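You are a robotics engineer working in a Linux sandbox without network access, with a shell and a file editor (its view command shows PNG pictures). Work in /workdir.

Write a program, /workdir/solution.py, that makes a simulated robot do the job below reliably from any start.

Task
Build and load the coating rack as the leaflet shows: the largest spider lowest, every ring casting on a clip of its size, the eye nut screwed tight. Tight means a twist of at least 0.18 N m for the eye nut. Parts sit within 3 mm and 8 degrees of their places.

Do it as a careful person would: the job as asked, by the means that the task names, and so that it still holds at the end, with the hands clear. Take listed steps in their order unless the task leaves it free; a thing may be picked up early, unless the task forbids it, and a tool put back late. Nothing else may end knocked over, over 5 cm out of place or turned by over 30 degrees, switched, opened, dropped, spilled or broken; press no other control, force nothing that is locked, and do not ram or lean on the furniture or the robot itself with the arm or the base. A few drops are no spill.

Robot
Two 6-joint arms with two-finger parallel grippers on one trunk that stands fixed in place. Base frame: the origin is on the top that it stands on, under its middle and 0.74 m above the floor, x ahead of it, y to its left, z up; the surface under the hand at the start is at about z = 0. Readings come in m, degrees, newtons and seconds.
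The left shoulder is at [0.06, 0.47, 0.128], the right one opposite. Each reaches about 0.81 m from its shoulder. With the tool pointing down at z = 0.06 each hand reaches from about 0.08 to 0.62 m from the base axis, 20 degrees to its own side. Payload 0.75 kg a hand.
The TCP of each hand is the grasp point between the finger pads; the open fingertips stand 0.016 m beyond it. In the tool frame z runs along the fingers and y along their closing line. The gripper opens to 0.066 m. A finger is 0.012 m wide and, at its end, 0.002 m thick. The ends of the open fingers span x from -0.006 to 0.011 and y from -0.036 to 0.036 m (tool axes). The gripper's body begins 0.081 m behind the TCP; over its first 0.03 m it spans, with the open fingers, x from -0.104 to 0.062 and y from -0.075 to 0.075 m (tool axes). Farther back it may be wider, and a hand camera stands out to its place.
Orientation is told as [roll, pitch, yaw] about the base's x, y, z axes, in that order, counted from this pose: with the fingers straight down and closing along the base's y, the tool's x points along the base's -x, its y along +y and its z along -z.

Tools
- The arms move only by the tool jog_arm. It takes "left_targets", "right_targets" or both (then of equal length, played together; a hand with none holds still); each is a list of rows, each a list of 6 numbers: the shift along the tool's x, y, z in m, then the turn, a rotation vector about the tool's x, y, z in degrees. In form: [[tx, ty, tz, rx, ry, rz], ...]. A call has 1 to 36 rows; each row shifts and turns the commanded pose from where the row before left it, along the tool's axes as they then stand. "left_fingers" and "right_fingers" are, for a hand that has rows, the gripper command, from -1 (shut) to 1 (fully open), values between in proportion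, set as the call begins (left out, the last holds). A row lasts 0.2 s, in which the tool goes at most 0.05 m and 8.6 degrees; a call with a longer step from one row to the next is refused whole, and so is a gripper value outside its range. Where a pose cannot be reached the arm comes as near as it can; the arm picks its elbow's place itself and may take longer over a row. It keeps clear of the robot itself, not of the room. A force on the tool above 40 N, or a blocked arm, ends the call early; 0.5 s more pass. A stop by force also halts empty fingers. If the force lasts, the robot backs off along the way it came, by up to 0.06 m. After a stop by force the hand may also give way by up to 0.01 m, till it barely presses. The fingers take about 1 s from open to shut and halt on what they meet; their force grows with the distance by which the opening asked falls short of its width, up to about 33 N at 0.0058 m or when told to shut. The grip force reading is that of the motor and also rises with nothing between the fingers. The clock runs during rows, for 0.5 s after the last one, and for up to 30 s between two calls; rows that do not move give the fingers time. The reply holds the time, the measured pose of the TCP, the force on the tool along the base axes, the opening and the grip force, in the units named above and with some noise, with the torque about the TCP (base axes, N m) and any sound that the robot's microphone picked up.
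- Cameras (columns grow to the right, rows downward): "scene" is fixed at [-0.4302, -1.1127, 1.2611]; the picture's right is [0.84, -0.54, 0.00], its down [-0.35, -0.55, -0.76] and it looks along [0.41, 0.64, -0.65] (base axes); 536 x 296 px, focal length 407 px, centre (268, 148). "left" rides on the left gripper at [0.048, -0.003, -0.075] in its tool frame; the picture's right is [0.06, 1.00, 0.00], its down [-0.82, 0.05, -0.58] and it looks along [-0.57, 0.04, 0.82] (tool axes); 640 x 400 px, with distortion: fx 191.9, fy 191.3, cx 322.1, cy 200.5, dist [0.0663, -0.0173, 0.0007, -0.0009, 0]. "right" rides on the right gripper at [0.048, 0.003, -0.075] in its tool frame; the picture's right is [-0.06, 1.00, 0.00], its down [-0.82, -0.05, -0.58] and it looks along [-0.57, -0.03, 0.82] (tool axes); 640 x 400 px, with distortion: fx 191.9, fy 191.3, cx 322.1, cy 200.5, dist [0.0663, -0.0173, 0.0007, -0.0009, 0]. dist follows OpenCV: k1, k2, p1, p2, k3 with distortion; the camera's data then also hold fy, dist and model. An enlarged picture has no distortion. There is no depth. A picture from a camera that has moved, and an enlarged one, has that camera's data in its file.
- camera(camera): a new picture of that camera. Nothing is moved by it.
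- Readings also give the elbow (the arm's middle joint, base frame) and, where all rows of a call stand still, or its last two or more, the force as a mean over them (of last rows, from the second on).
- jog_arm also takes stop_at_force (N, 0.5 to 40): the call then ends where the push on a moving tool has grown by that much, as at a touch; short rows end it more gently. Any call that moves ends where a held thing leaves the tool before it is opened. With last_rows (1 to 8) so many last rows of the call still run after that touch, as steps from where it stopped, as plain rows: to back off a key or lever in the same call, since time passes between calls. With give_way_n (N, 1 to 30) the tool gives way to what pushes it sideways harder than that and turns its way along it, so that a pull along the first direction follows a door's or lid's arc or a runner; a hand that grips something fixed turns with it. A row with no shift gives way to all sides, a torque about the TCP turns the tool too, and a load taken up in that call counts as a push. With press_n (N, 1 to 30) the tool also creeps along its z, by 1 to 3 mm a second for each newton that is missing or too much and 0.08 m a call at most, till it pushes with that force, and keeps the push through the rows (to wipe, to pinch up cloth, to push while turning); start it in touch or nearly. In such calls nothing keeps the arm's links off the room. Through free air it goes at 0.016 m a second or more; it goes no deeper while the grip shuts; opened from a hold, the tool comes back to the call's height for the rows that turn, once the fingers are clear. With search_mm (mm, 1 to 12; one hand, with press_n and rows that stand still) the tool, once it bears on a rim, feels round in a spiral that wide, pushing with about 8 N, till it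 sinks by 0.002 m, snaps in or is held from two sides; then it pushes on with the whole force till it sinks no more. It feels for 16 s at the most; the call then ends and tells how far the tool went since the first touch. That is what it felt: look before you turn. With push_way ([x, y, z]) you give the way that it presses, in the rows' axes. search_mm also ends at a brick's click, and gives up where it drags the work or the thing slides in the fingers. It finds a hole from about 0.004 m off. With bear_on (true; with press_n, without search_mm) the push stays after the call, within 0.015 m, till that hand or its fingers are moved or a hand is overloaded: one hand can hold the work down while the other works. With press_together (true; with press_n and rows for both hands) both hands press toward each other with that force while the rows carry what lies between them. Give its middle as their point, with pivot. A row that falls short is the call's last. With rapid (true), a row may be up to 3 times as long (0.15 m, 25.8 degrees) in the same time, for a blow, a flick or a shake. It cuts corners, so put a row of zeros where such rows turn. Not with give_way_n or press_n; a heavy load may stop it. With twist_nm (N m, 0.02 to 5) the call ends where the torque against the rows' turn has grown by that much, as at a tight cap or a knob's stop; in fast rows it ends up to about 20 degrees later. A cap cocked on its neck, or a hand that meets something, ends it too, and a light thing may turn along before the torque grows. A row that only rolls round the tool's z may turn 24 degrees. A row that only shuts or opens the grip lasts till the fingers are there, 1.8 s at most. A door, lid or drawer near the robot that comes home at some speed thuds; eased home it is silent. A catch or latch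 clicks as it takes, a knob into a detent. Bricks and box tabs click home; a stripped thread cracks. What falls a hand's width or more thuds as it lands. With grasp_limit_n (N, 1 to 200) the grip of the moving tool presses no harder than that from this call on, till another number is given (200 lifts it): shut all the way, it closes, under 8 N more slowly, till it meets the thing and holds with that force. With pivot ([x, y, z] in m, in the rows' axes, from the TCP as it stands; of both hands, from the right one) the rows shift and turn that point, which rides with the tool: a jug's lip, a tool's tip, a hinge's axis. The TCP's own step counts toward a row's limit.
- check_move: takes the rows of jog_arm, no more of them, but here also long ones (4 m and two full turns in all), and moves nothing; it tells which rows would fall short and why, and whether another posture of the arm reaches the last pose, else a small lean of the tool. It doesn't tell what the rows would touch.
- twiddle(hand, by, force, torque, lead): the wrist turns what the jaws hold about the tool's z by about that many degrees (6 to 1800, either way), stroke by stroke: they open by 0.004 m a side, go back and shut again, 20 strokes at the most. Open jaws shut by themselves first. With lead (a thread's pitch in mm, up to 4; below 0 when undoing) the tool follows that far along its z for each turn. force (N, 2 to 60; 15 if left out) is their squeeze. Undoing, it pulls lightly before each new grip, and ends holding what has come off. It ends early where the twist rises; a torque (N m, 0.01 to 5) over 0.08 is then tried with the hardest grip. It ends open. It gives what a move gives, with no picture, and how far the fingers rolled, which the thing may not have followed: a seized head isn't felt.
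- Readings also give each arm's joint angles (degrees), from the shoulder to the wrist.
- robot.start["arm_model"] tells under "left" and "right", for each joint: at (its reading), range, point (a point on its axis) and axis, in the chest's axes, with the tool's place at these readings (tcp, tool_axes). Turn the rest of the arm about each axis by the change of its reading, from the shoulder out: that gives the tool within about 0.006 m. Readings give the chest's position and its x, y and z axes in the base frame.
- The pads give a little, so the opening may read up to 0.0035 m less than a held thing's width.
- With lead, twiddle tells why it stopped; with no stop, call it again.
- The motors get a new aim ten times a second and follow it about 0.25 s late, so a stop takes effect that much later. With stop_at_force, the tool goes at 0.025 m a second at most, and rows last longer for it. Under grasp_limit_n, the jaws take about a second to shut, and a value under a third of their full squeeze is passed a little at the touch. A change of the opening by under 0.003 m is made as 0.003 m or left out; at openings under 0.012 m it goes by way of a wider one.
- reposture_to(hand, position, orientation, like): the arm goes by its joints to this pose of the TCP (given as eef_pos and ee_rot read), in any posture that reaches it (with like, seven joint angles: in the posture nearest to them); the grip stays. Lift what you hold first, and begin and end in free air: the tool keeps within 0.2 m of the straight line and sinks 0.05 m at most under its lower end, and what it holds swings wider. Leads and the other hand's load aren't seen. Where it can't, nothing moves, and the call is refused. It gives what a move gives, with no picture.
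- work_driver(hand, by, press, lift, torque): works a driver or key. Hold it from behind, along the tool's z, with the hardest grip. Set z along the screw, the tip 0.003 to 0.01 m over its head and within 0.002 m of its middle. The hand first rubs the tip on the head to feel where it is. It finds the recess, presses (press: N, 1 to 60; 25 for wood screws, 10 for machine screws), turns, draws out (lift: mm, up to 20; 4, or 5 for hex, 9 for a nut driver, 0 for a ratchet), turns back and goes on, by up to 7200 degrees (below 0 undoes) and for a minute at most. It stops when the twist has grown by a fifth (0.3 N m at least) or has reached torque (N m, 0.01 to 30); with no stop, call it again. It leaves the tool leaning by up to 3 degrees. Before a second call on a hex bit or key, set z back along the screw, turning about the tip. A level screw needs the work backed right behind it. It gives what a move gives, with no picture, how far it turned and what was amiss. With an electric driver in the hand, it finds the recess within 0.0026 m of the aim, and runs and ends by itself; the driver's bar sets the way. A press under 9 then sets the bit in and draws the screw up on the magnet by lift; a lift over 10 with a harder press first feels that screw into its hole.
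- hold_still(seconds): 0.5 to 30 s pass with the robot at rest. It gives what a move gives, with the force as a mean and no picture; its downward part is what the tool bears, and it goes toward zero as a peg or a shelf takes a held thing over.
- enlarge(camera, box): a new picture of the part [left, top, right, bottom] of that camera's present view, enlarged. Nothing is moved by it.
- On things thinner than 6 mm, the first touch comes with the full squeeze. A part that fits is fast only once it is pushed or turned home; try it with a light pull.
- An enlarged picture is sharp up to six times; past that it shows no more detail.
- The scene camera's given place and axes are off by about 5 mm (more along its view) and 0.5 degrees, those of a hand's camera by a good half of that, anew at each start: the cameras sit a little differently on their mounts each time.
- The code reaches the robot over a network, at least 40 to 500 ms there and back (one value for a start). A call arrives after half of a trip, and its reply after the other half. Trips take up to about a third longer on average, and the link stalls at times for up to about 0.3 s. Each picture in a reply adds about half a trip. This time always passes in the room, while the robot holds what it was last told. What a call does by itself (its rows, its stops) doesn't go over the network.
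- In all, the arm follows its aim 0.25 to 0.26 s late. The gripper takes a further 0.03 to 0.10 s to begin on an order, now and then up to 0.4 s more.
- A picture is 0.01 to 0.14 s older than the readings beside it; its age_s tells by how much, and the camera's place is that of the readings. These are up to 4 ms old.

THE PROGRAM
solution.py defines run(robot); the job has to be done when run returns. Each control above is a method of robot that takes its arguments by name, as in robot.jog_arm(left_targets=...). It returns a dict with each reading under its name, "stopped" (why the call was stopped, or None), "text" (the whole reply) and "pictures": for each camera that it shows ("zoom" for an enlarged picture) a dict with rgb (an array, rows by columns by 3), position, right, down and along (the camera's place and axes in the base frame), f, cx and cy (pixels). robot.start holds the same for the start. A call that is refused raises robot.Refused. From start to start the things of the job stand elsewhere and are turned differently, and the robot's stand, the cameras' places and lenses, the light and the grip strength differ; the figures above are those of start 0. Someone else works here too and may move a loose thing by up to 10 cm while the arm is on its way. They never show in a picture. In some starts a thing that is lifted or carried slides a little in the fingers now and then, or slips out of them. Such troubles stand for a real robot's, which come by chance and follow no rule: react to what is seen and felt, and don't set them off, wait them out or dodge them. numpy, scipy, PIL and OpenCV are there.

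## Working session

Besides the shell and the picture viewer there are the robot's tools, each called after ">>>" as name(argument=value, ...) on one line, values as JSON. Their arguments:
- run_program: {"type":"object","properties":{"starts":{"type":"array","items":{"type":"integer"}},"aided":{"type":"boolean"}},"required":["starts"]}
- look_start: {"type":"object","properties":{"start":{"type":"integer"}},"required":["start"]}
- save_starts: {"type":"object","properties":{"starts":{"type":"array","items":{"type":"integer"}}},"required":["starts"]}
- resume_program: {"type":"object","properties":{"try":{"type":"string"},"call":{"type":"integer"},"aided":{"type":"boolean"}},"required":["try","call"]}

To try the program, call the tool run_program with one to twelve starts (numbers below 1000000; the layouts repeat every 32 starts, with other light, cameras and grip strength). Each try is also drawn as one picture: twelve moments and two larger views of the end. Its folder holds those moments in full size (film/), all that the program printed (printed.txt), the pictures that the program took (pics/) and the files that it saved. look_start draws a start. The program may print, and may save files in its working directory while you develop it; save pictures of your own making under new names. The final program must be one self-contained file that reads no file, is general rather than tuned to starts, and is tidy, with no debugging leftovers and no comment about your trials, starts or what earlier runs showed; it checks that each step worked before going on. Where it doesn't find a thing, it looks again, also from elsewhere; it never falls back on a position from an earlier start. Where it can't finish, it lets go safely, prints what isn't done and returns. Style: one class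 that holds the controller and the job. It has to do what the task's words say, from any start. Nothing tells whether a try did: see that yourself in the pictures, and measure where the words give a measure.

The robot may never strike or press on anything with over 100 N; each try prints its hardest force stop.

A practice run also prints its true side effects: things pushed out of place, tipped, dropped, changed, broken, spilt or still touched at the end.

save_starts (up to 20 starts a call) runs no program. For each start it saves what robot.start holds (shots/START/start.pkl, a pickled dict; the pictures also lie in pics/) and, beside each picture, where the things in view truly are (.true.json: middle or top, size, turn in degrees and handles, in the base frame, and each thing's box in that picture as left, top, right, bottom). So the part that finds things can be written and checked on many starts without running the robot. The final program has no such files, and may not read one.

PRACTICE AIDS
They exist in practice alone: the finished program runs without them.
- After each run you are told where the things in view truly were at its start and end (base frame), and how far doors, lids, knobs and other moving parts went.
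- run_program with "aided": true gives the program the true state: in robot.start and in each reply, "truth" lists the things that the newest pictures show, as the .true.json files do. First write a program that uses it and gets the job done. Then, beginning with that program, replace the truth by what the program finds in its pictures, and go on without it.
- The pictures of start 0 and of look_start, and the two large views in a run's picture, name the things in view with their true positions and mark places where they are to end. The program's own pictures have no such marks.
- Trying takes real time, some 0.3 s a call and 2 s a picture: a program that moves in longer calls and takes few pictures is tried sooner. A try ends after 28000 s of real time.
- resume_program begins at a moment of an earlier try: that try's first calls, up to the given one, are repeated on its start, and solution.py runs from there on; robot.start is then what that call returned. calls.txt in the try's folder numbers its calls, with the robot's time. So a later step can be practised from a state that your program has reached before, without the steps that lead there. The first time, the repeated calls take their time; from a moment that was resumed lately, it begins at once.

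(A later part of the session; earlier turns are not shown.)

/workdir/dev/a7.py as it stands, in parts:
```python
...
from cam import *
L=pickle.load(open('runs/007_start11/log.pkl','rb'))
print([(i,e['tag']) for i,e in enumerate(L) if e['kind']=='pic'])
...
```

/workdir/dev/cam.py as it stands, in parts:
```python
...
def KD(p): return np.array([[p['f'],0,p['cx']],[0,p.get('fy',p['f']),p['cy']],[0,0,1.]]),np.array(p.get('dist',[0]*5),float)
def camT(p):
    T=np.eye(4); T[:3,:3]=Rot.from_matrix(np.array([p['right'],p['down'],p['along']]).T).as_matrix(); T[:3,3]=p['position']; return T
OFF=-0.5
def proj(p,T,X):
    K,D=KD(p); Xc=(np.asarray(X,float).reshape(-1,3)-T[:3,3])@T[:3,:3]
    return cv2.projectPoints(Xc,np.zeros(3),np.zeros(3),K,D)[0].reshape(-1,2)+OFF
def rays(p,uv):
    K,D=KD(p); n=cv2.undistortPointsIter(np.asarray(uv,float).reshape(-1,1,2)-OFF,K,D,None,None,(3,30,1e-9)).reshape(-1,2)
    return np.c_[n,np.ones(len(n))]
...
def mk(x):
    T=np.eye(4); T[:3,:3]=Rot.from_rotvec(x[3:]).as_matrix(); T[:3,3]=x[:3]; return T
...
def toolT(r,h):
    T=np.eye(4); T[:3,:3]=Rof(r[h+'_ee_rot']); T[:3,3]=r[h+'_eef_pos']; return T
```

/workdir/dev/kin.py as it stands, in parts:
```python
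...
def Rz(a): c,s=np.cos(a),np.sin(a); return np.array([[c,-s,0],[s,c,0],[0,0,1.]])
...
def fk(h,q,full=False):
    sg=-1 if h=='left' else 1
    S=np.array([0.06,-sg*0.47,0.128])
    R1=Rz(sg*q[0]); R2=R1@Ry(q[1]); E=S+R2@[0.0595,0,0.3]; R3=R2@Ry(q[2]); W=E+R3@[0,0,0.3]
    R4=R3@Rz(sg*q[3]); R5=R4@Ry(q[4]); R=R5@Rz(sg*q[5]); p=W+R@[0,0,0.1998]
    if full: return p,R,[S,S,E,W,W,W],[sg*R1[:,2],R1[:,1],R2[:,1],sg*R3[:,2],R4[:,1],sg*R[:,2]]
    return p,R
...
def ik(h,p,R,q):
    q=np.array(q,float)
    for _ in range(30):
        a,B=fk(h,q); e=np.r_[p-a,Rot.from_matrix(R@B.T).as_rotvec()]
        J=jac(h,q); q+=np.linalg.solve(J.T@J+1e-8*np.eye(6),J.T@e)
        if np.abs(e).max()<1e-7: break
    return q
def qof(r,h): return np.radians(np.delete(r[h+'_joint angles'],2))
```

View /workdir/view/a.png

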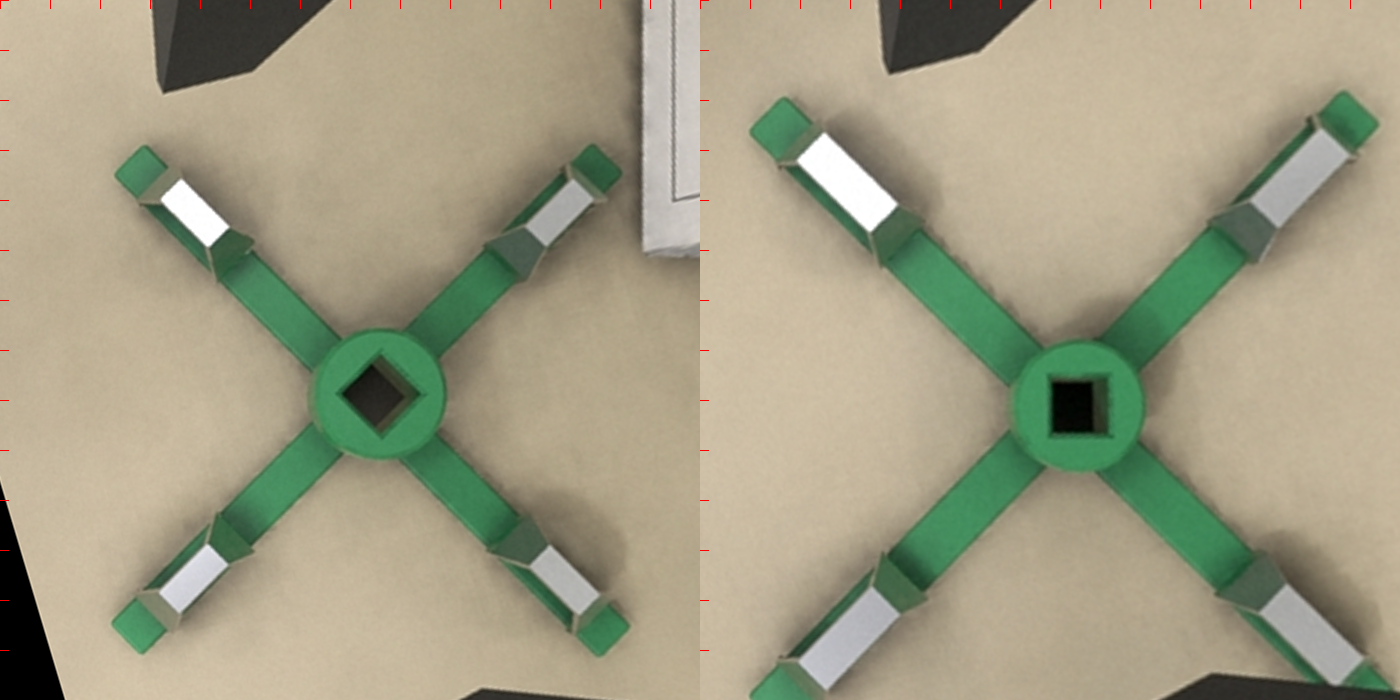

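View /workdir/view/b.png

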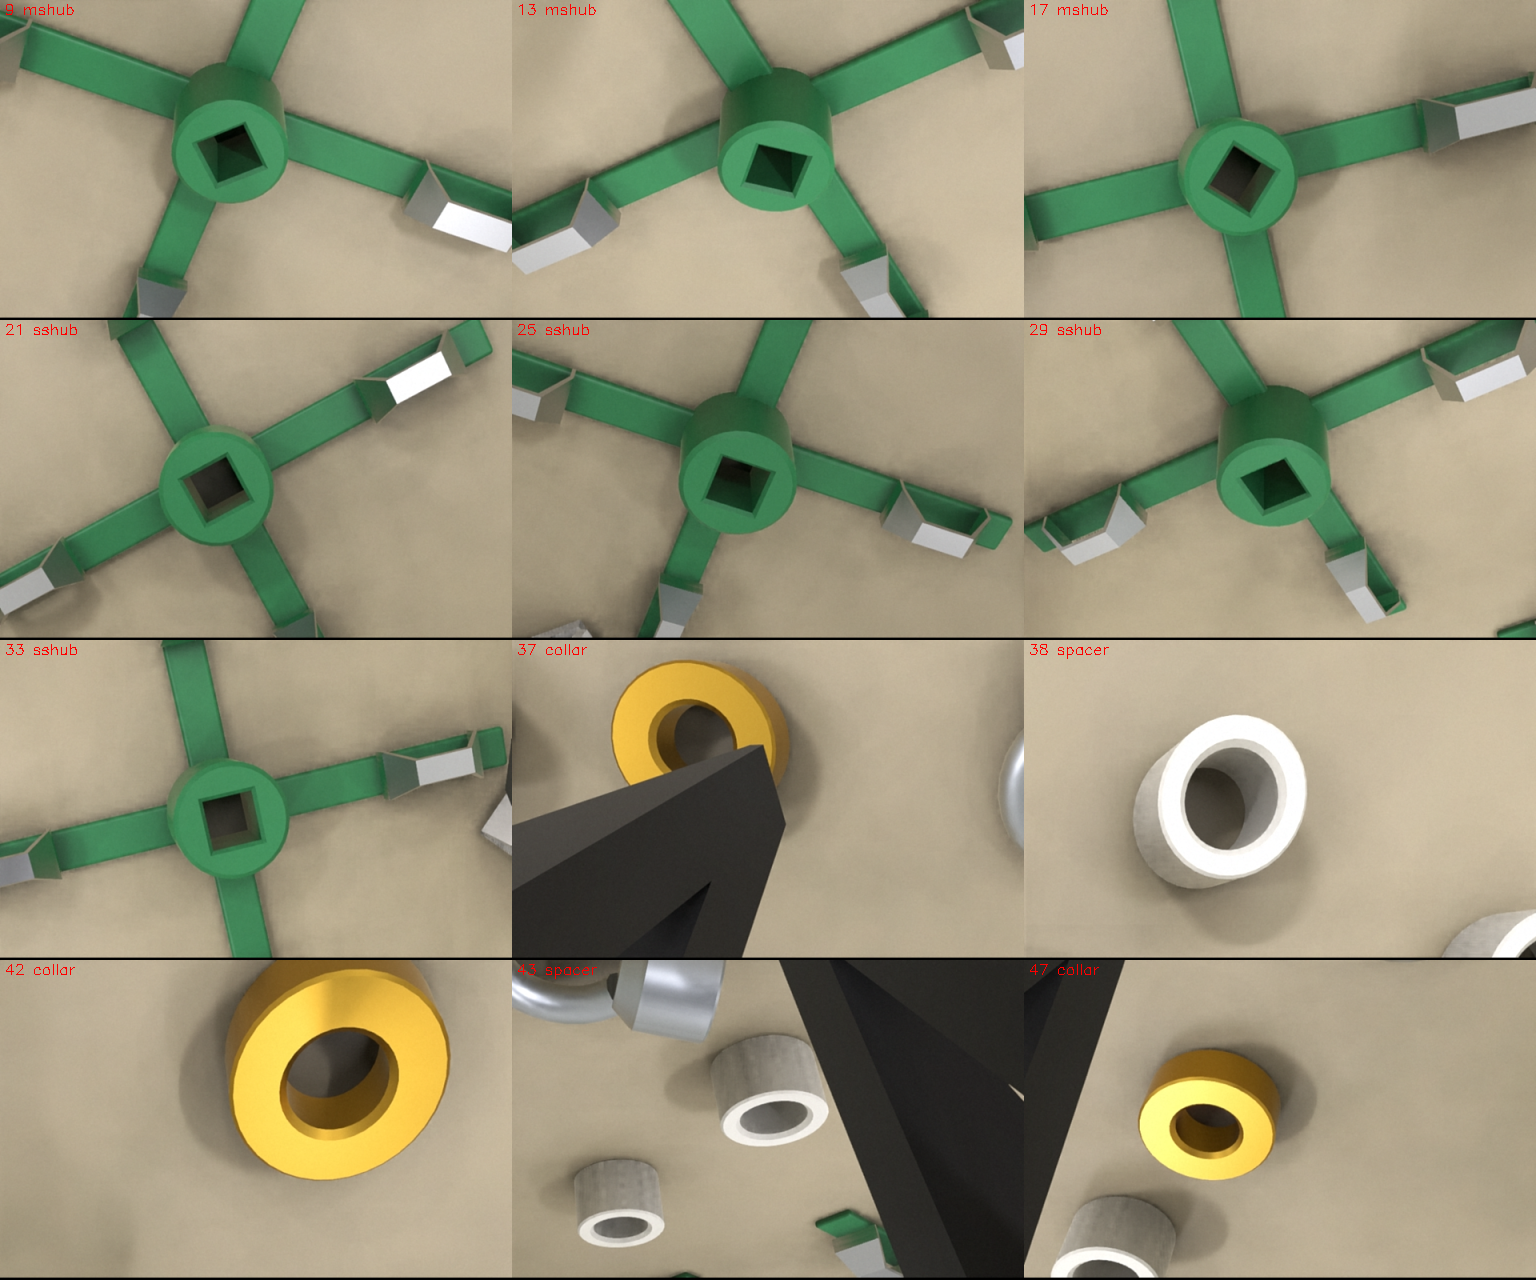

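```bash
cd /workdir; cat > dev/fit.py <<'E'
from cam import *
from scipy.ndimage import gaussian_filter1d
GREEN=(-.7,1,-.3); BRASS=(.5,.5,-1); LIGHT=(.33,.33,.34); DARK=(-.33,-.33,-.34); WHITE=(0,0,1); STEEL=(-1.5,0,1.5)
X_,Y_,Z_=np.eye(3)
def samples(C,t,u,sec,w):
    n=len(C); return np.c_[C,np.broadcast_to(t,(n,3)),np.broadcast_to(u,(n,3)),np.tile(sec,(n,1)),np.tile(w,(n,1))]
def line(p,q,u,sec,w,n):
    p=np.array(p,float);q=np.array(q,float)
    return samples(p+np.outer((np.arange(n)+.5)/n,q-p),(q-p)/np.linalg.norm(q-p),u,sec,w)
def bar(p,q,u,sec,w,n): return np.vstack([line(p,q,s*np.array(u),sec,w,n) for s in (1,-1)])
def circle(r,z,side,sec,w,n,a0=0,a1=360):
    a=np.radians(a0+(np.arange(n)+.5)/n*(a1-a0)); d=np.c_[np.cos(a),np.sin(a),0*a]
    return samples(d*r+[0,0,z],np.c_[-d[:,1],d[:,0],0*a],d*side,sec,w)
def placed(S,R,p=(0,0,0)):
    S=S.copy(); S[:,:9]=(S[:,:9].reshape(-1,3)@R.T).reshape(-1,9); S[:,:3]+=p; return S
def four(S): return np.vstack([placed(S,Rz(k*np.pi/2)) for k in range(4)])
def outline(S,eye):
    C,t,u=S[:,:3],S[:,3:6],S[:,6:9]; a,b,r=S[:,9:12].T; w=np.cross(t,u)
    P=C
    for _ in range(2):
        n=np.cross(t,P-eye); n/=np.linalg.norm(n,axis=1)[:,None]
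        nu=(n*u).sum(1); n*=np.where(nu<0,-1,1)[:,None]
        P=C+u*(a-r)[:,None]+w*((b-r)*np.sign((n*w).sum(1)))[:,None]+n*r[:,None]
    return P,n
def pj(p,Xc):
    K,D=KD(p); x,y=Xc[:,0]/Xc[:,2],Xc[:,1]/Xc[:,2]; r2=x*x+y*y; g=1+D[0]*r2+D[1]*r2*r2
    return np.c_[(x*g+2*D[2]*x*y+D[3]*(r2+2*x*x))*K[0,0]+K[0,2]+OFF,(y*g+D[2]*(r2+2*y*y)+2*D[3]*x*y)*K[1,1]+K[1,2]+OFF]
def hidden(P,eye,caps):
    h=np.zeros(len(P),bool)
    for a,b,r in caps:
        a=np.array(a,float);b=np.array(b,float)
        Q=a+np.outer(np.linspace(0,1,max(2,int(np.linalg.norm(b-a)/r*2)+1)),b-a)-eye
        d=P-eye; L=np.linalg.norm(d,axis=1); d=d/L[:,None]; s=d@Q.T
        h|=(((Q*Q).sum(1)-s*s<r*r)&(s<L[:,None])).any(1)
    return h
def search(p,A,S,reach,vis=None,thr=3.0):
    """A: object->camera"""
    eye=-A[:3,:3].T@A[:3,3]; P,n=outline(S,eye); Pc=P@A[:3,:3].T+A[:3,3]
    uv=pj(p,Pc); tv=pj(p,Pc+1e-4*S[:,3:6]@A[:3,:3].T)-uv; nv=pj(p,Pc+1e-4*n@A[:3,:3].T)-uv
    m=np.c_[-tv[:,1],tv[:,0]]; m/=np.linalg.norm(m,axis=1)[:,None]; m*=np.sign((m*nv).sum(1))[:,None]
    s=np.arange(-reach-3,reach+3.01,.5); G=(uv[:,None]+m[:,None]*s[None,:,None]).astype(np.float32)
    img=p['rgb'].astype(np.float32); prof=cv2.remap(img,G[...,0],G[...,1],cv2.INTER_LINEAR,borderMode=cv2.BORDER_REPLICATE)
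    g=-2*gaussian_filter1d(np.einsum('nmc,nc->nm',prof,S[:,12:15]),1.6,axis=1,order=1)
    k=(g*np.exp(-.5*(s/reach)**2))[:,5:-5].argmax(1)+5; i=np.arange(len(k))
    for _ in range(2): k=np.clip(k+np.argmax([g[i,k-1],g[i,k],g[i,k+1]],0)-1,2,len(s)-3)
    den=g[i,k-1]-2*g[i,k]+g[i,k+1]; off=s[k]+.25*(g[i,k-1]-g[i,k+1])/np.minimum(den,-1e-6)
    H,W=img.shape[:2]
    ok=(g[i,k]>thr)&(np.abs(off)<reach)&(uv>4).all(1)&(uv<[W-5,H-5]).all(1)&(Pc[:,2]>0.02)
    if vis is not None: ok&=vis(P,eye,uv)
    return ok,uv+m*off[:,None],uv,g[i,k]
def resid(A,S,ray,f):
    eye=-A[:3,:3].T@A[:3,3]; P,n=outline(S,eye); d=ray@A[:3,:3]
    return (n*d).sum(1)/np.linalg.norm(d,axis=1)*f
def draw(p,found,uv,ok,sc=2):
    im=cv2.resize(p['rgb'][:,:,::-1],None,fx=sc,fy=sc,interpolation=cv2.INTER_CUBIC)
    for a,b,o in zip(found,uv,ok):
        if not np.isfinite(b).all() or np.abs(b).max()>5000: continue
        cv2.circle(im,tuple(np.round((b+.5)*sc-.5).astype(int).tolist()),1,(0,0,255) if o else (255,0,255),-1)
        if o: cv2.circle(im,tuple(np.round((a+.5)*sc-.5).astype(int).tolist()),1,(255,255,0),-1)
    return im
def Tof(p,R):
    T=np.eye(4);T[:3,:3]=R;T[:3,3]=p;return T
E
cat > dev/geo1.py <<'E'
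import pickle,sys; sys.path.insert(0,'dev')
from fit import *
import cam, fit
np.set_printoptions(precision=3,suppress=True,linewidth=170)
L=pickle.load(open('runs/007_start11/log.pkl','rb'))
h='right'
G=dict(tipm=87,tips=70,aw=5,at=3,hr=12,hh=20,hole=5.2,cm=61.5,lm=11,cs=49.5,ls=7,cw=3.2,cz=14,
 dr=65,dh=8,fr=13,fz=11,pw=5,pz=120,tz=128,sr=3.8,topz=145,topr=3.2,spr=11,spi=7.4,cr=13,ci=6,
 bar=11,bh=15,tR=12.8,tr=3.2,tc=33)
def model(kind,g):
    g={k:v/1e3 for k,v in g.items()}
    if kind in 'ms':
        tip,c,l=g['tip'+kind],g['c'+kind],g['l'+kind]; sec=(g['aw'],g['at']/2,0.0004); z=g['at']/2
        arm=np.vstack([bar([.015,0,z],[c-l-.009,0,z],Y_,sec,GREEN,10),bar([tip-.005,0,z],[tip-.001,0,z],Y_,sec,GREEN,2),line([tip-.001,-.004,z],[tip-.001,.004,z],X_,(.001,z,.0004),GREEN,4)])
        clip=np.vstack([bar([c-l+.001,0,g['cz']],[c+l-.001,0,g['cz']],Y_,(g['cw'],.0002,0),WHITE,4),bar([c,-.0025,g['cz']],[c,.0025,g['cz']],X_,(l,0,0),WHITE,3)])
        hub=circle(g['hr']-.001,g['hh']/2,1,(.001,g['hh']/2,.0005),GREEN,8,33,57)
        hole=placed(line([g['hole'],-.004,g['hh']-.0005],[g['hole'],.004,g['hh']-.0005],-X_,(0,0,0),LIGHT,5),Rz(np.pi/4*(kind=='m')))
        return four(np.vstack([arm,clip,hub,hole]))
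    if kind=='st':
        disc=circle(g['dr']-.002,g['dh']/2,1,(.002,g['dh']/2,.001),DARK,60)
        fl=circle(g['fr'],g['fz'],1,(0,0,0),LIGHT,30)
        post=bar([0,0,.06],[0,0,.115],X_,(g['pw'],g['pw'],0),DARK,16)
        foot=four(line([g['pw'],-.004,g['fz']],[g['pw'],.004,g['fz']],X_,(0,0,0),DARK,4))
        tap=four(bar([g['pw'],g['pw'],g['pz']],[.003,.003,g['tz']],(X_-Y_)/2**.5,(0,0,0),DARK,4))
        return np.vstack([disc,fl,post,foot])
    if kind=='sp': return np.vstack([circle(g['spr'],.0156,1,(0,0,0),WHITE,30),circle(g['spi'],.0153,-1,(0,0,0),WHITE,24)])
    if kind=='co': return np.vstack([circle(g['cr']-.001,.005,1,(.001,.005,.0005),BRASS,30),circle(g['ci'],.0095,-1,(0,0,0),BRASS,20)])
obj={'m':[.27,-.395,0,0,0,-np.pi/4],'s':[.445,-.205,0,0,0,-np.pi/4],'st':[.308,0.001,0,0,0,0],'sp':[.395,-.383,0,0,0,0]}
use={'ms':'m','mshub':'m','ms_full':'m','ss':'s','sshub':'s','ss_full':'s','stbot':'st','sttop':'st','st_full':'st','spacer':'sp'}
V=[e for e in L if e['kind']=='pic' and e['tag'] in use]
M=np.linalg.inv(toolT(V[0]['r'],h))@camT(V[0]['pic'])
M[:3,3]=[0.0475,0.0029,-0.075]
poses={}
for e in V:
    T=toolT(e['r'],h); e['q']=ik(h,T[:3,3],T[:3,:3],qof(e['r'],h)); e['k']=poses.setdefault(e['r']['time_s'],len(poses))
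names=list(obj); gk=list(G); NP=len(poses)
x=np.r_[np.zeros(12),np.ravel([np.array(obj[n])[[0,1,5]] for n in names]),[G[k] for k in gk],np.zeros(6*NP)]
x0=x.copy(); o1=12+3*len(names); o2=o1+len(gk)
def A_of(e,x):
    i=names.index(use[e['tag']]); o=x[12+3*i:15+3*i]
    T=Tof(*fk(h,e['q']+x[:6]))@mk(x[o2+6*e['k']:o2+6*e['k']+6])@M@mk(x[6:12])
    return np.linalg.inv(T)@Tof([o[0],o[1],0],Rz(o[2]))
def vis_of(e):
    p=e['pic']; kind=use[e['tag']]
    dark=cv2.dilate(cv2.morphologyEx((p['rgb'].max(2)<85).astype(np.uint8),cv2.MORPH_OPEN,np.ones((25,25))),np.ones((9,9)))
    def vis(P,eye,uv):
        u=np.clip(uv.astype(int),0,[639,p['rgb'].shape[0]-1])
        if kind=='st':
            r=np.hypot(P[:,0],P[:,1]); v=~hidden(P,eye,[([0,0,.02],[0,0,.15],.009)])|(r<.008)&(P[:,2]>.05)
            d=P-eye; hit=eye+d*((0.008-eye[2])/d[:,2])[:,None]
            v&=~((P[:,2]>.05)&(np.hypot(hit[:,0],hit[:,1])<.07)&(d[:,2]<0))
            v&=~((r<.008)&(P[:,2]<.05)&((P[:,:2]*(eye-P)[:,:2]).sum(1)<0.0001))|(r<.008)&(P[:,2]<.05)&(P[:,:2]@eye[:2]>0.5*r*np.hypot(*eye[:2]))
            v|=(r<.008)&(P[:,2]<.05)&(P[:,:2]@eye[:2]>0.6*r*np.hypot(*eye[:2]))
            return v
        v=dark[u[:,1],u[:,0]]==0
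        if kind in 'ms': v&=~(hidden(P,eye,[([0,0,.006],[0,0,.012],.013)])&(np.hypot(P[:,0],P[:,1])>.0135))
        return v
    return vis
for e in V: e['vis']=vis_of(e)
from scipy.sparse import lil_matrix
for it,mm in enumerate((8,5,3,1.5,1,0.7,0.5)):
    g=dict(zip(gk,x[o1:o2])); S={n:model(n,g) for n in names}
    act=[e for e in V if it>1 or e['tag'] in ('ms','ss','ms_full','ss_full','stbot','st_full')]
    for e in act:
        A=A_of(e,x); p=e['pic']; reach=max(2.5,mm/1e3*p['f']/np.linalg.norm(A[:3,3]))
        e['ok'],e['found'],e['uv'],_=search(p,A,S[use[e['tag']]],reach,e['vis']); e['ray']=rays(p,e['found'][e['ok']]) if e['ok'].any() else np.zeros((0,3))
    free=np.r_[np.arange(1,o1),np.arange(o1,o2) if it>1 else [],np.arange(o2,len(x)) if it>2 else []].astype(int)
    sig=np.r_[np.full(6,.03),[.005]*3,[.02]*3,[.05,.05,.5]*len(names),np.full(len(gk),3.),([.0002]*3+[.001]*3)*NP]
    for k in ('tipm','tips','hh'): sig[o1+gk.index(k)]=0.02 if k=='hh' else 0.2
    def res(y):
        z=x.copy(); z[free]=y; g=dict(zip(gk,z[o1:o2])); S={n:model(n,g) for n in names}
        r=np.concatenate([resid(A_of(e,z),S[use[e['tag']]][e['ok']],e['ray'],np.sqrt(e['pic']['f']*400)) for e in act]); c=max(.5,mm*1.0)
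        return np.r_[np.sign(r)*np.sqrt(c*c*np.log1p((r/c)**2))/1.0,(z-x0)/sig]
    s=least_squares(res,x[free],x_scale=sig[free],max_nfev=6); x[free]=s.x
    print(it,len(s.fun),np.median(np.abs(s.fun)),np.degrees(x[:6]),x[6:9]*1e3,np.degrees(x[9:12]),flush=True)
print({k:round(v,2) for k,v in zip(gk,x[o1:o2].tolist()) if v!=G[k]}); print(x[12:o1].reshape(-1,3)); print(x[o2:].reshape(-1,6).std(0)*[1e3,1e3,1e3,57,57,57])
pickle.dump((x[:12],M,{t:x[o2+6*k:o2+6*k+6] for t,k in poses.items()},x[12:o1]),open('dev/cal11r.pkl','wb'))
sel=[e for e in V if e['tag'] in ('ss','mshub','stbot','sttop','spacer')]
ims=[cv2.resize(draw(e['pic'],e['found'],e['uv'],e['ok'],1),(640,400)) for e in sel[1::2]][:9]
cv2.imwrite('view/a.png',np.vstack([np.hstack(ims[i:i+3]) for i in (0,3,6)]))
E
time python3 dev/geo1.py
```

```text
0 2858 1.5910373361898613 [ 0.     0.342 -0.176  1.294  0.58  -1.756] [-2.373 -1.583 -4.283] [-0.941  0.982 -0.145]
1 3985 0.6653787046518655 [ 0.     0.012  0.098  1.979 -0.275 -1.233] [-0.413  0.995 -4.08 ] [ 0.081  0.9   -0.021]
2 5623 0.46702046168986555 [ 0.    -0.18   0.172  2.018 -0.52  -0.836] [ 1.131  0.601 -3.811] [ 0.083  0.585 -0.115]
3 5520 0.35927980647351104 [ 0.    -0.49   0.516  2.072 -0.508 -0.795] [ 1.281  0.822 -4.836] [ 0.123  0.582 -0.076]
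4 5520 0.31730013196614154 [ 0.    -0.404  0.411  2.062 -0.483 -0.785] [ 1.275  0.771 -4.655] [ 0.097  0.588 -0.071]
5 5492 0.2635220286290472 [ 0.    -0.308  0.312  2.053 -0.476 -0.836] [ 1.095  0.695 -4.507] [ 0.063  0.614 -0.071]
6 5318 0.20577723944531773 [ 0.    -0.204  0.203  2.039 -0.442 -0.807] [ 1.131  0.814 -4.366] [ 0.086  0.605 -0.064]
{'tipm': 87.05, 'tips': 70.11, 'aw': 4.56, 'at': 2.61, 'hr': 12.41, 'hh': 19.99, 'hole': 5.41, 'cm': 62.1, 'lm': 10.12, 'cs': 50.19, 'ls': 6.67, 'cw': 3.0, 'cz': 14.71, 'dr': 66.08, 'dh': 10.42, 'fr': 13.91, 'fz': 16.74, 'pw': 5.0, 'spr': 7.87, 'spi': 7.84}
[[ 0.269 -0.392 -0.764]
 [ 0.443 -0.2   -0.775]
 [ 0.305  0.014  0.011]
 [ 0.388 -0.384  0.051]]
[0.062 0.059 0.081 0.015 0.014 0.014]
real	0m55.744s
user	0m57.339s
sys	0m0.269s
```

View /workdir/view/a.png

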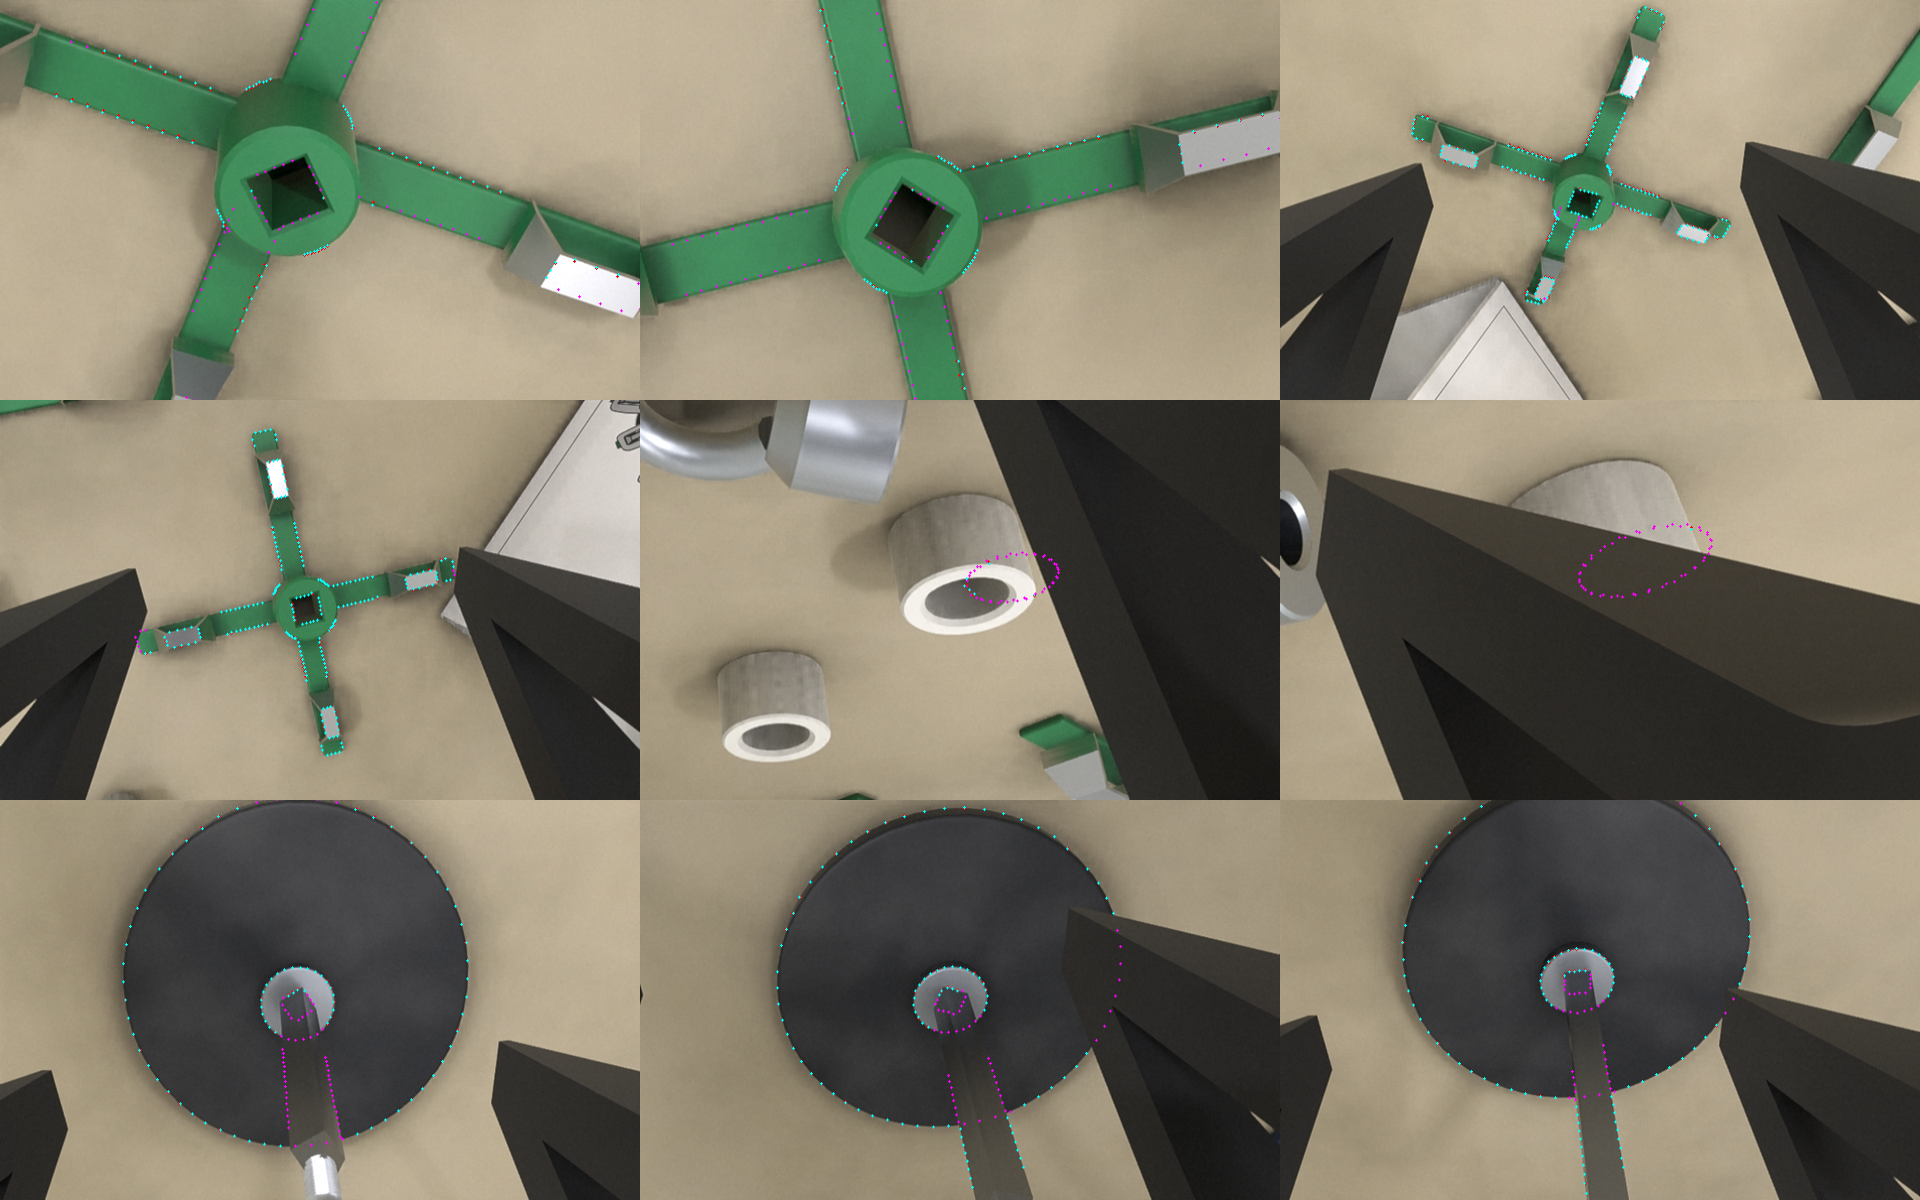

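```bash
cd /workdir; python3 - <<'E'
import re
s=open('dev/geo1.py').read()
s=s.replace("aw=5,at=3,hr=12,hh=20,hole=5.2,cm=61.5,lm=11,cs=49.5,ls=7,cw=3.2,cz=14","aw=4.56,at=2.6,hr=12.4,hh=20,hole=5.4,cm=62.1,lm=11,cs=50.2,ls=6.7,cw=3.0,cz=14.7").replace("dr=65,dh=8,fr=13,fz=11","dr=66,dh=10.4,fr=13.9,fz=16.7")
s=s.replace("[.27,-.395,0,0,0,-np.pi/4]","[.269,-.392,0,0,0,-.77]").replace("[.445,-.205,0,0,0,-np.pi/4]","[.443,-.2,0,0,0,-.775]").replace("[.308,0.001,0,0,0,0]","[.305,0.014,0,0,0,0.01]").replace("[.395,-.383,0,0,0,0]","[.3935,-.378,0,0,0,0]")
s=s.replace("x0=x.copy();","x0=x.copy(); x[:12]=np.r_[np.radians([0,-.2,.2,2.04,-.44,-.8]),.0011,.0008,-.0044,np.radians([.09,.6,-.06])];")
s=s.replace("(8,5,3,1.5,1,0.7,0.5)","(3,3,2,2,1.5,1,0.7,0.5)").replace("if it>2 else []].astype","if it>=0 else []].astype").replace("[.0002]*3+[.001]*3","[.0005]*3+[.004]*3")
s+='''
for t,k in poses.items():
    es=[e for e in V if e['k']==k]
    print(t,es[0]['tag'],np.degrees(es[0]['q']).round(0),x[o2+6*k:o2+6*k+6]*[1e3,1e3,1e3,57,57,57],[ '%d %.2f'%(e['ok'].sum(),np.median(np.abs(resid(A_of(e,x),S[use[e['tag']]][e['ok']],e['ray'],e['pic']['f'])))) for e in es if e['ok'].any()])
'''
open('dev/geo1.py','w').write(s)
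E
time python3 dev/geo1.py
```

```text
0 4415 0.28119540455235004 [ 0.    -0.239  0.238  2.079 -0.379 -0.727] [ 1.386  0.819 -4.237] [ 0.121  0.572 -0.065]
1 4406 0.2780465441240561 [ 0.    -0.262  0.26   2.071 -0.373 -0.673] [ 1.513  0.771 -4.195] [ 0.12   0.553 -0.056]
2 5653 0.371299793020002 [ 0.    -0.902  0.986  2.045 -0.663 -0.565] [ 1.728  0.716 -4.899] [ 0.227  0.533 -0.017]
3 5653 0.3650572483753371 [ 0.    -0.882  0.964  2.045 -0.654 -0.563] [ 1.707  0.667 -4.903] [ 0.213  0.536 -0.01 ]
4 5598 0.3594831509692107 [ 0.    -0.871  0.944  2.042 -0.641 -0.651] [ 1.551  0.811 -4.814] [ 0.239  0.555 -0.038]
5 5644 0.31851464606153723 [ 0.    -0.681  0.73   2.04  -0.604 -0.627] [ 1.585  0.702 -4.696] [ 0.176  0.546 -0.031]
6 5521 0.2600322272747419 [ 0.    -0.526  0.566  2.046 -0.555 -0.734] [ 1.259  0.843 -4.548] [ 0.167  0.583 -0.048]
7 5376 0.20252949623155878 [ 0.    -0.341  0.337  2.036 -0.485 -0.767] [ 1.2    0.884 -4.339] [ 0.156  0.593 -0.055]
{'tipm': 86.93, 'tips': 70.22, 'aw': 4.58, 'at': 2.67, 'hr': 12.42, 'hh': 19.99, 'hole': 5.42, 'cm': 61.99, 'lm': 10.11, 'cs': 50.29, 'ls': 6.69, 'cw': 3.0, 'cz': 14.79, 'dr': 66.24, 'dh': 10.12, 'fr': 13.93, 'fz': 16.58, 'pw': 5.01, 'spr': 10.78, 'spi': 7.17}
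[[ 0.269 -0.392 -0.766]
 [ 0.442 -0.2   -0.776]
 [ 0.305  0.013  0.01 ]
 [ 0.394 -0.377 -0.017]]
[0.117 0.085 0.199 0.044 0.044 0.102]
6.7 ms_full [ 20. -10. 123.   0.  86.  -1.] [-0.073 -0.053  0.498 -0.094  0.001  0.205] ['207 0.22', '192 0.40', '63 0.47']
9.8 ms_full [  9. -27. 138.   1.  69. -62.] [-0.235  0.083 -0.221 -0.037 -0.016 -0.098] ['209 0.26', '202 0.43', '83 0.95']
12.6 ms_full [  -5.  -16.  132.   10.   68. -119.] [ 0.02   0.041  0.158  0.05  -0.048 -0.307] ['206 0.25', '204 0.36', '94 1.30']
18.4 ms_full [ -1. -24. 137.  23.  74.  42.] [-0.214 -0.027 -0.038 -0.003 -0.09   0.154] ['197 0.20', '190 0.32', '70 0.46']
22.2 ss_full [ 33.  36.  58.   5. 106.  13.] [ 0.133  0.178  0.115 -0.027 -0.006  0.027] ['220 0.18', '216 0.28', '144 0.41']
25.2 ss_full [ 31.  17.  90.  -0.  74. -39.] [-0.134  0.076 -0.254 -0.005 -0.009 -0.005] ['213 0.22', '212 0.32', '131 0.81']
28.2 ss_full [ 22.  21.  85.  11.  73. -91.] [ 0.215 -0.119 -0.447 -0.073 -0.058  0.043] ['203 0.26', '192 0.48', '144 0.90']
34.1 ss_full [26. 17. 92. 24. 69. 70.] [-0.011  0.021 -0.038  0.05   0.036 -0.021] ['215 0.20', '212 0.27', '140 0.47']
37.3 spacer [ 3. 23. 89.  2. 89.  3.] [-0.019  0.045 -0.017 -0.017 -0.005  0.007] ['6 1.84']
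41.6 spacer [ -12.   16.  102.   17.   66. -109.] [ 0.065  0.002  0.072  0.012  0.038 -0.014] ['25 1.06']
47.3 spacer [  9.  10. 107.   1.  63.  68.] [ 0.009 -0.022 -0.02   0.008  0.005 -0.003] ['10 3.59']
52.0 spacer [-15.   2. 128.  34.  42. -84.] [-0.  0.  0. -0. -0.  0.] []
58.6 st_full [62. 30. 53. -0. 97.  2.] [-0.026 -0.1    0.059  0.071 -0.016  0.015] ['83 0.06', '22 0.42', '78 0.28']
61.2 st_full [66. 22. 72. -0. 87. 46.] [ 0.042 -0.046 -0.047 -0.006 -0.012  0.001] ['90 0.13', '22 0.23', '89 0.15']
64.7 st_full [ 54.  21.  76.   6.  75. -37.] [ 0.065 -0.182  0.135  0.021  0.053  0.043] ['101 0.10', '13 0.18', '91 0.16']
67.2 st_full [ 60.   4. 117.   5.  30.  -9.] [ 0.003  0.096  0.145 -0.035  0.114 -0.007] ['109 0.15', '6 0.17', '95 0.13']
70.6 st_full [ 74.  20.  75. -10.  83.  75.] [ 0.179  0.018 -0.14   0.069  0.019 -0.053] ['100 0.14', '25 0.09', '94 0.17']
real	1m26.886s
user	1m28.890s
sys	0m0.495s
```

```bash
cd /workdir; cat > dev/look.py <<'E'
import pickle,sys; sys.path.insert(0,'dev')
from fit import *
np.set_printoptions(precision=2,suppress=True,linewidth=170)
L=pickle.load(open('runs/007_start11/log.pkl','rb'))
x,M,PP,O=pickle.load(open('dev/cal11r.pkl','rb')); O=O.reshape(-1,3); h='right'
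def TC(i):
    e=L[i]; T=toolT(e['r'],h); q=ik(h,T[:3,3],T[:3,:3],qof(e['r'],h))
    return Tof(*fk(h,q+x[:6]))@mk(PP.get(e['r']['time_s'],np.zeros(6)))@M@mk(x[6:12])
def sect(i,o,U,V,ur,vr,res):
    """picture on the plane o+u*U+v*V; mm ticks"""
    p=L[i]['pic']; u=np.arange(ur[0],ur[1],res); v=np.arange(vr[1],vr[0],-res); uu,vv=np.meshgrid(u,v)
    P=o+(uu.ravel()[:,None]*U+vv.ravel()[:,None]*V)/1e3
    uv=proj(p,TC(i),P).astype(np.float32).reshape(len(v),len(u),2)
    im=cv2.remap(p['rgb'],uv[...,0],uv[...,1],cv2.INTER_CUBIC)[:,:,::-1].copy(); ov=im.copy()
    for k in range(int(np.ceil(ur[0]/5))*5,int(ur[1]),5): a=int(round((k-ur[0])/res)); cv2.line(ov,(a,0),(a,len(v)),(0,0,255)); cv2.putText(im,str(k),(a+1,10),0,.4,(255,0,0))
    for k in range(int(np.ceil(vr[0]/5))*5,int(vr[1]),5): a=int(round((vr[1]-k)/res)); cv2.line(ov,(0,a),(len(u),a),(0,0,255)); cv2.putText(im,str(k),(0,a-1),0,.4,(255,0,0))
    return cv2.addWeighted(im,.7,ov,.3,0)
if __name__=='__main__':
    S=np.r_[O[2,:2],0]; d=S-TC(69)[:3,3]; d[2]=0; d/=np.linalg.norm(d); U=np.cross(d,Z_); print(np.degrees(np.arctan2(d[1],d[0])),TC(69)[:3,3])
    a=sect(69,S,U,Z_,(-12,12),(110,155),.06)
    o=np.r_[O[1,:2],0]; R=Rz(O[1,2]); print(TC(29)[:3,3]-o,R)
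    b=sect(29,o,R@X_,Z_,(25,75),(-3,19.5),.06); c=sect(29,o,R@Y_,Z_,(25,75),(-3,19.5),.06)
    b=sect(29,o,-R@Y_,Z_,(25,75),(-3,19.5),.06)
    cv2.imwrite('view/a.png',np.hstack([a,np.vstack([b,c])[:len(a)]]))
E
python3 dev/look.py
```

```text
66.75721341309293 [ 0.23 -0.16  0.14]
[ 0.04 -0.13  0.18] [[ 0.71  0.7   0.  ]
 [-0.7   0.71  0.  ]
 [ 0.    0.    1.  ]]
```

View /workdir/view/a.png

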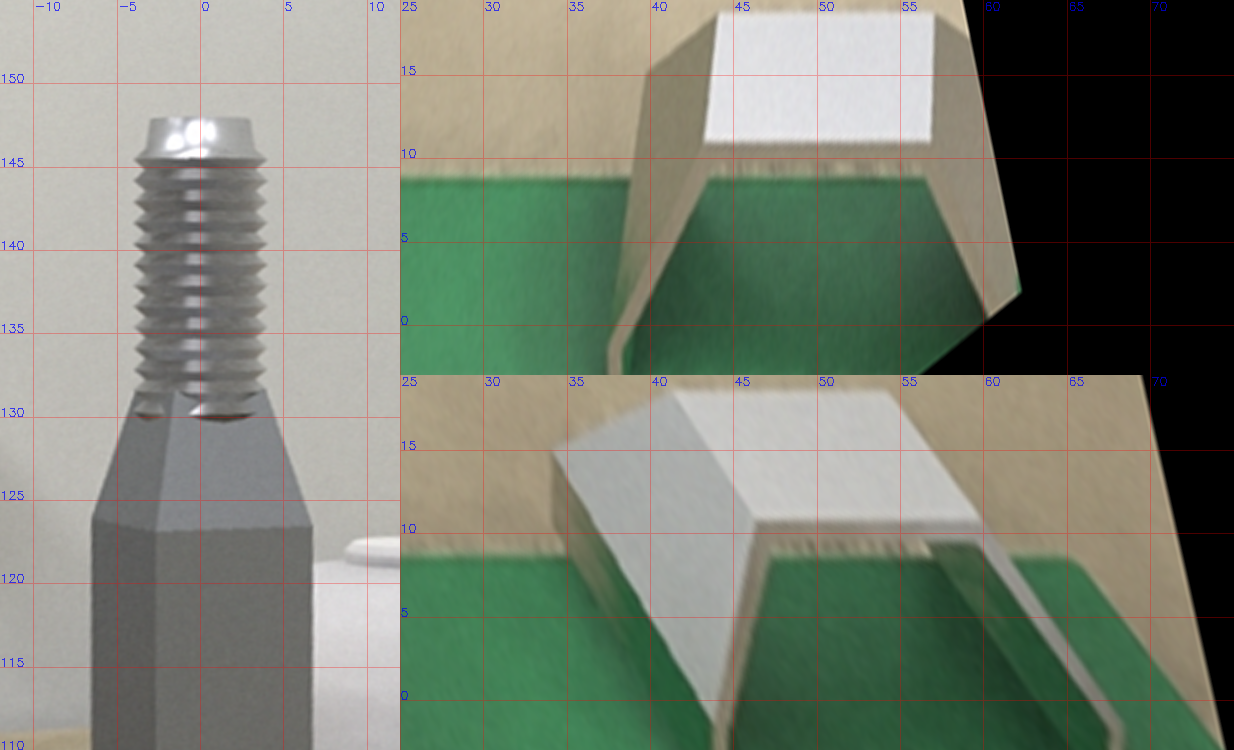

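```bash
cd /workdir; cat > dev/geo2.py <<'E'
import pickle,sys; sys.path.insert(0,'dev')
from fit import *
np.set_printoptions(precision=2,suppress=True,linewidth=170)
def ring(l,w,a,b,r,rc,ch=WHITE):
    """l,w outer half sizes; a,b section halves; r fillet; rc outer corner radius"""
    sec=(a,b,r); out=[]
    for s in (1,-1):
        out+= [line([-(l-rc),s*(w-a),b],[l-rc,s*(w-a),b],s*Y_,sec,ch,8),line([s*(l-a),-(w-rc),b],[s*(l-a),w-rc,b],s*X_,sec,ch,4)]
        out+= [line([-(l-2*a-.001),s*(w-a),b],[l-2*a-.001,s*(w-a),b],-s*Y_,sec,ch,7),line([s*(l-a),-(w-2*a-.001),b],[s*(l-a),w-2*a-.001,b],-s*X_,sec,ch,3)]
    for k,(sx,sy) in enumerate(((1,1),(-1,1),(-1,-1),(1,-1))):
        out.append(placed(circle(rc-a,b,1,sec,ch,3,k*90,k*90+90),np.eye(3),[sx*(l-rc),sy*(w-rc),0]))
    return np.vstack(out)
if __name__=='__main__':
  D=pickle.load(open('runs/006_start11/pnp.pkl','rb'))
  yaw=np.radians(-10)
  for name,g,c in (('L',[27,17.5,4.5,2.5,2,8],(0.232,0.309)),('M',[22.5,15.5,4.2,2.5,2,7],(0.32,0.361)),('S',[17.5,13.5,3.8,2.5,2,7],(0.387,0.349))):
    Y=np.vstack([d[4] for d in D]); c=Y[np.linalg.norm(Y[:,:2]-c,axis=1).argmin()]
    x=np.r_[g,0,0,0,-10.]
    def A(d,x): return np.linalg.inv(d[1])@Tof(np.r_[c[:2]+x[6:8]/1e3,0.0228-x[3]/1e3+x[8]/1e3],Rz(np.radians(x[9])))
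    DD=[d for d in D if np.linalg.norm(d[4]-c,axis=1).min()<1e-4 and len(d[4])>7]
    for reach in (3,2,2):
        S=ring(*x[:6]/1e3); F=[search(d[5],A(d,x),S,reach) for d in DD]; Ry_=[rays(d[5],f[1][f[0]]) for d,f in zip(DD,F)]
        def res(x):
            S=ring(*x[:6]/1e3); return np.concatenate([resid(A(d,x),S[f[0]],r,192) for d,f,r in zip(DD,F,Ry_)])
        s=least_squares(res,x,loss='soft_l1',f_scale=.2); x=s.x
    print(name,x,np.median(np.abs(s.fun)))
  from look import *
  o=np.array([.452,-.443,0]); 
  cv2.imwrite('view/a.png',np.hstack([sect(36,o+[0,0,.007],X_,Y_,(-30,35),(-30,30),.1),sect(46,o+[0,0,.007],X_,Y_,(-30,35),(-30,30),.1),sect(41,o+[0,0,.007],X_,Y_,(-30,35),(-30,30),.1)]))
  print([TC(i)[:3,3]-o for i in (36,46,41,51)])
E
python3 dev/geo2.py
```

```text
L [26.49 16.08  4.07  0.86  1.89  7.33 -0.17 -0.84  0.07 -9.75] 0.1614696121604379
M [22.23 14.02  3.43  2.82  3.2   6.2  -0.18 -0.76 -0.02 -9.83] 0.23391270827712854
S [17.75 12.81  3.2   0.43  1.64  6.54 -0.03 -0.26 -0.17 -9.76] 0.3804995991416985
[array([-0.03,  0.01,  0.18]), array([-0.04,  0.08,  0.16]), array([ 0.  , -0.12,  0.13]), array([-0.1 , -0.09,  0.11])]
```

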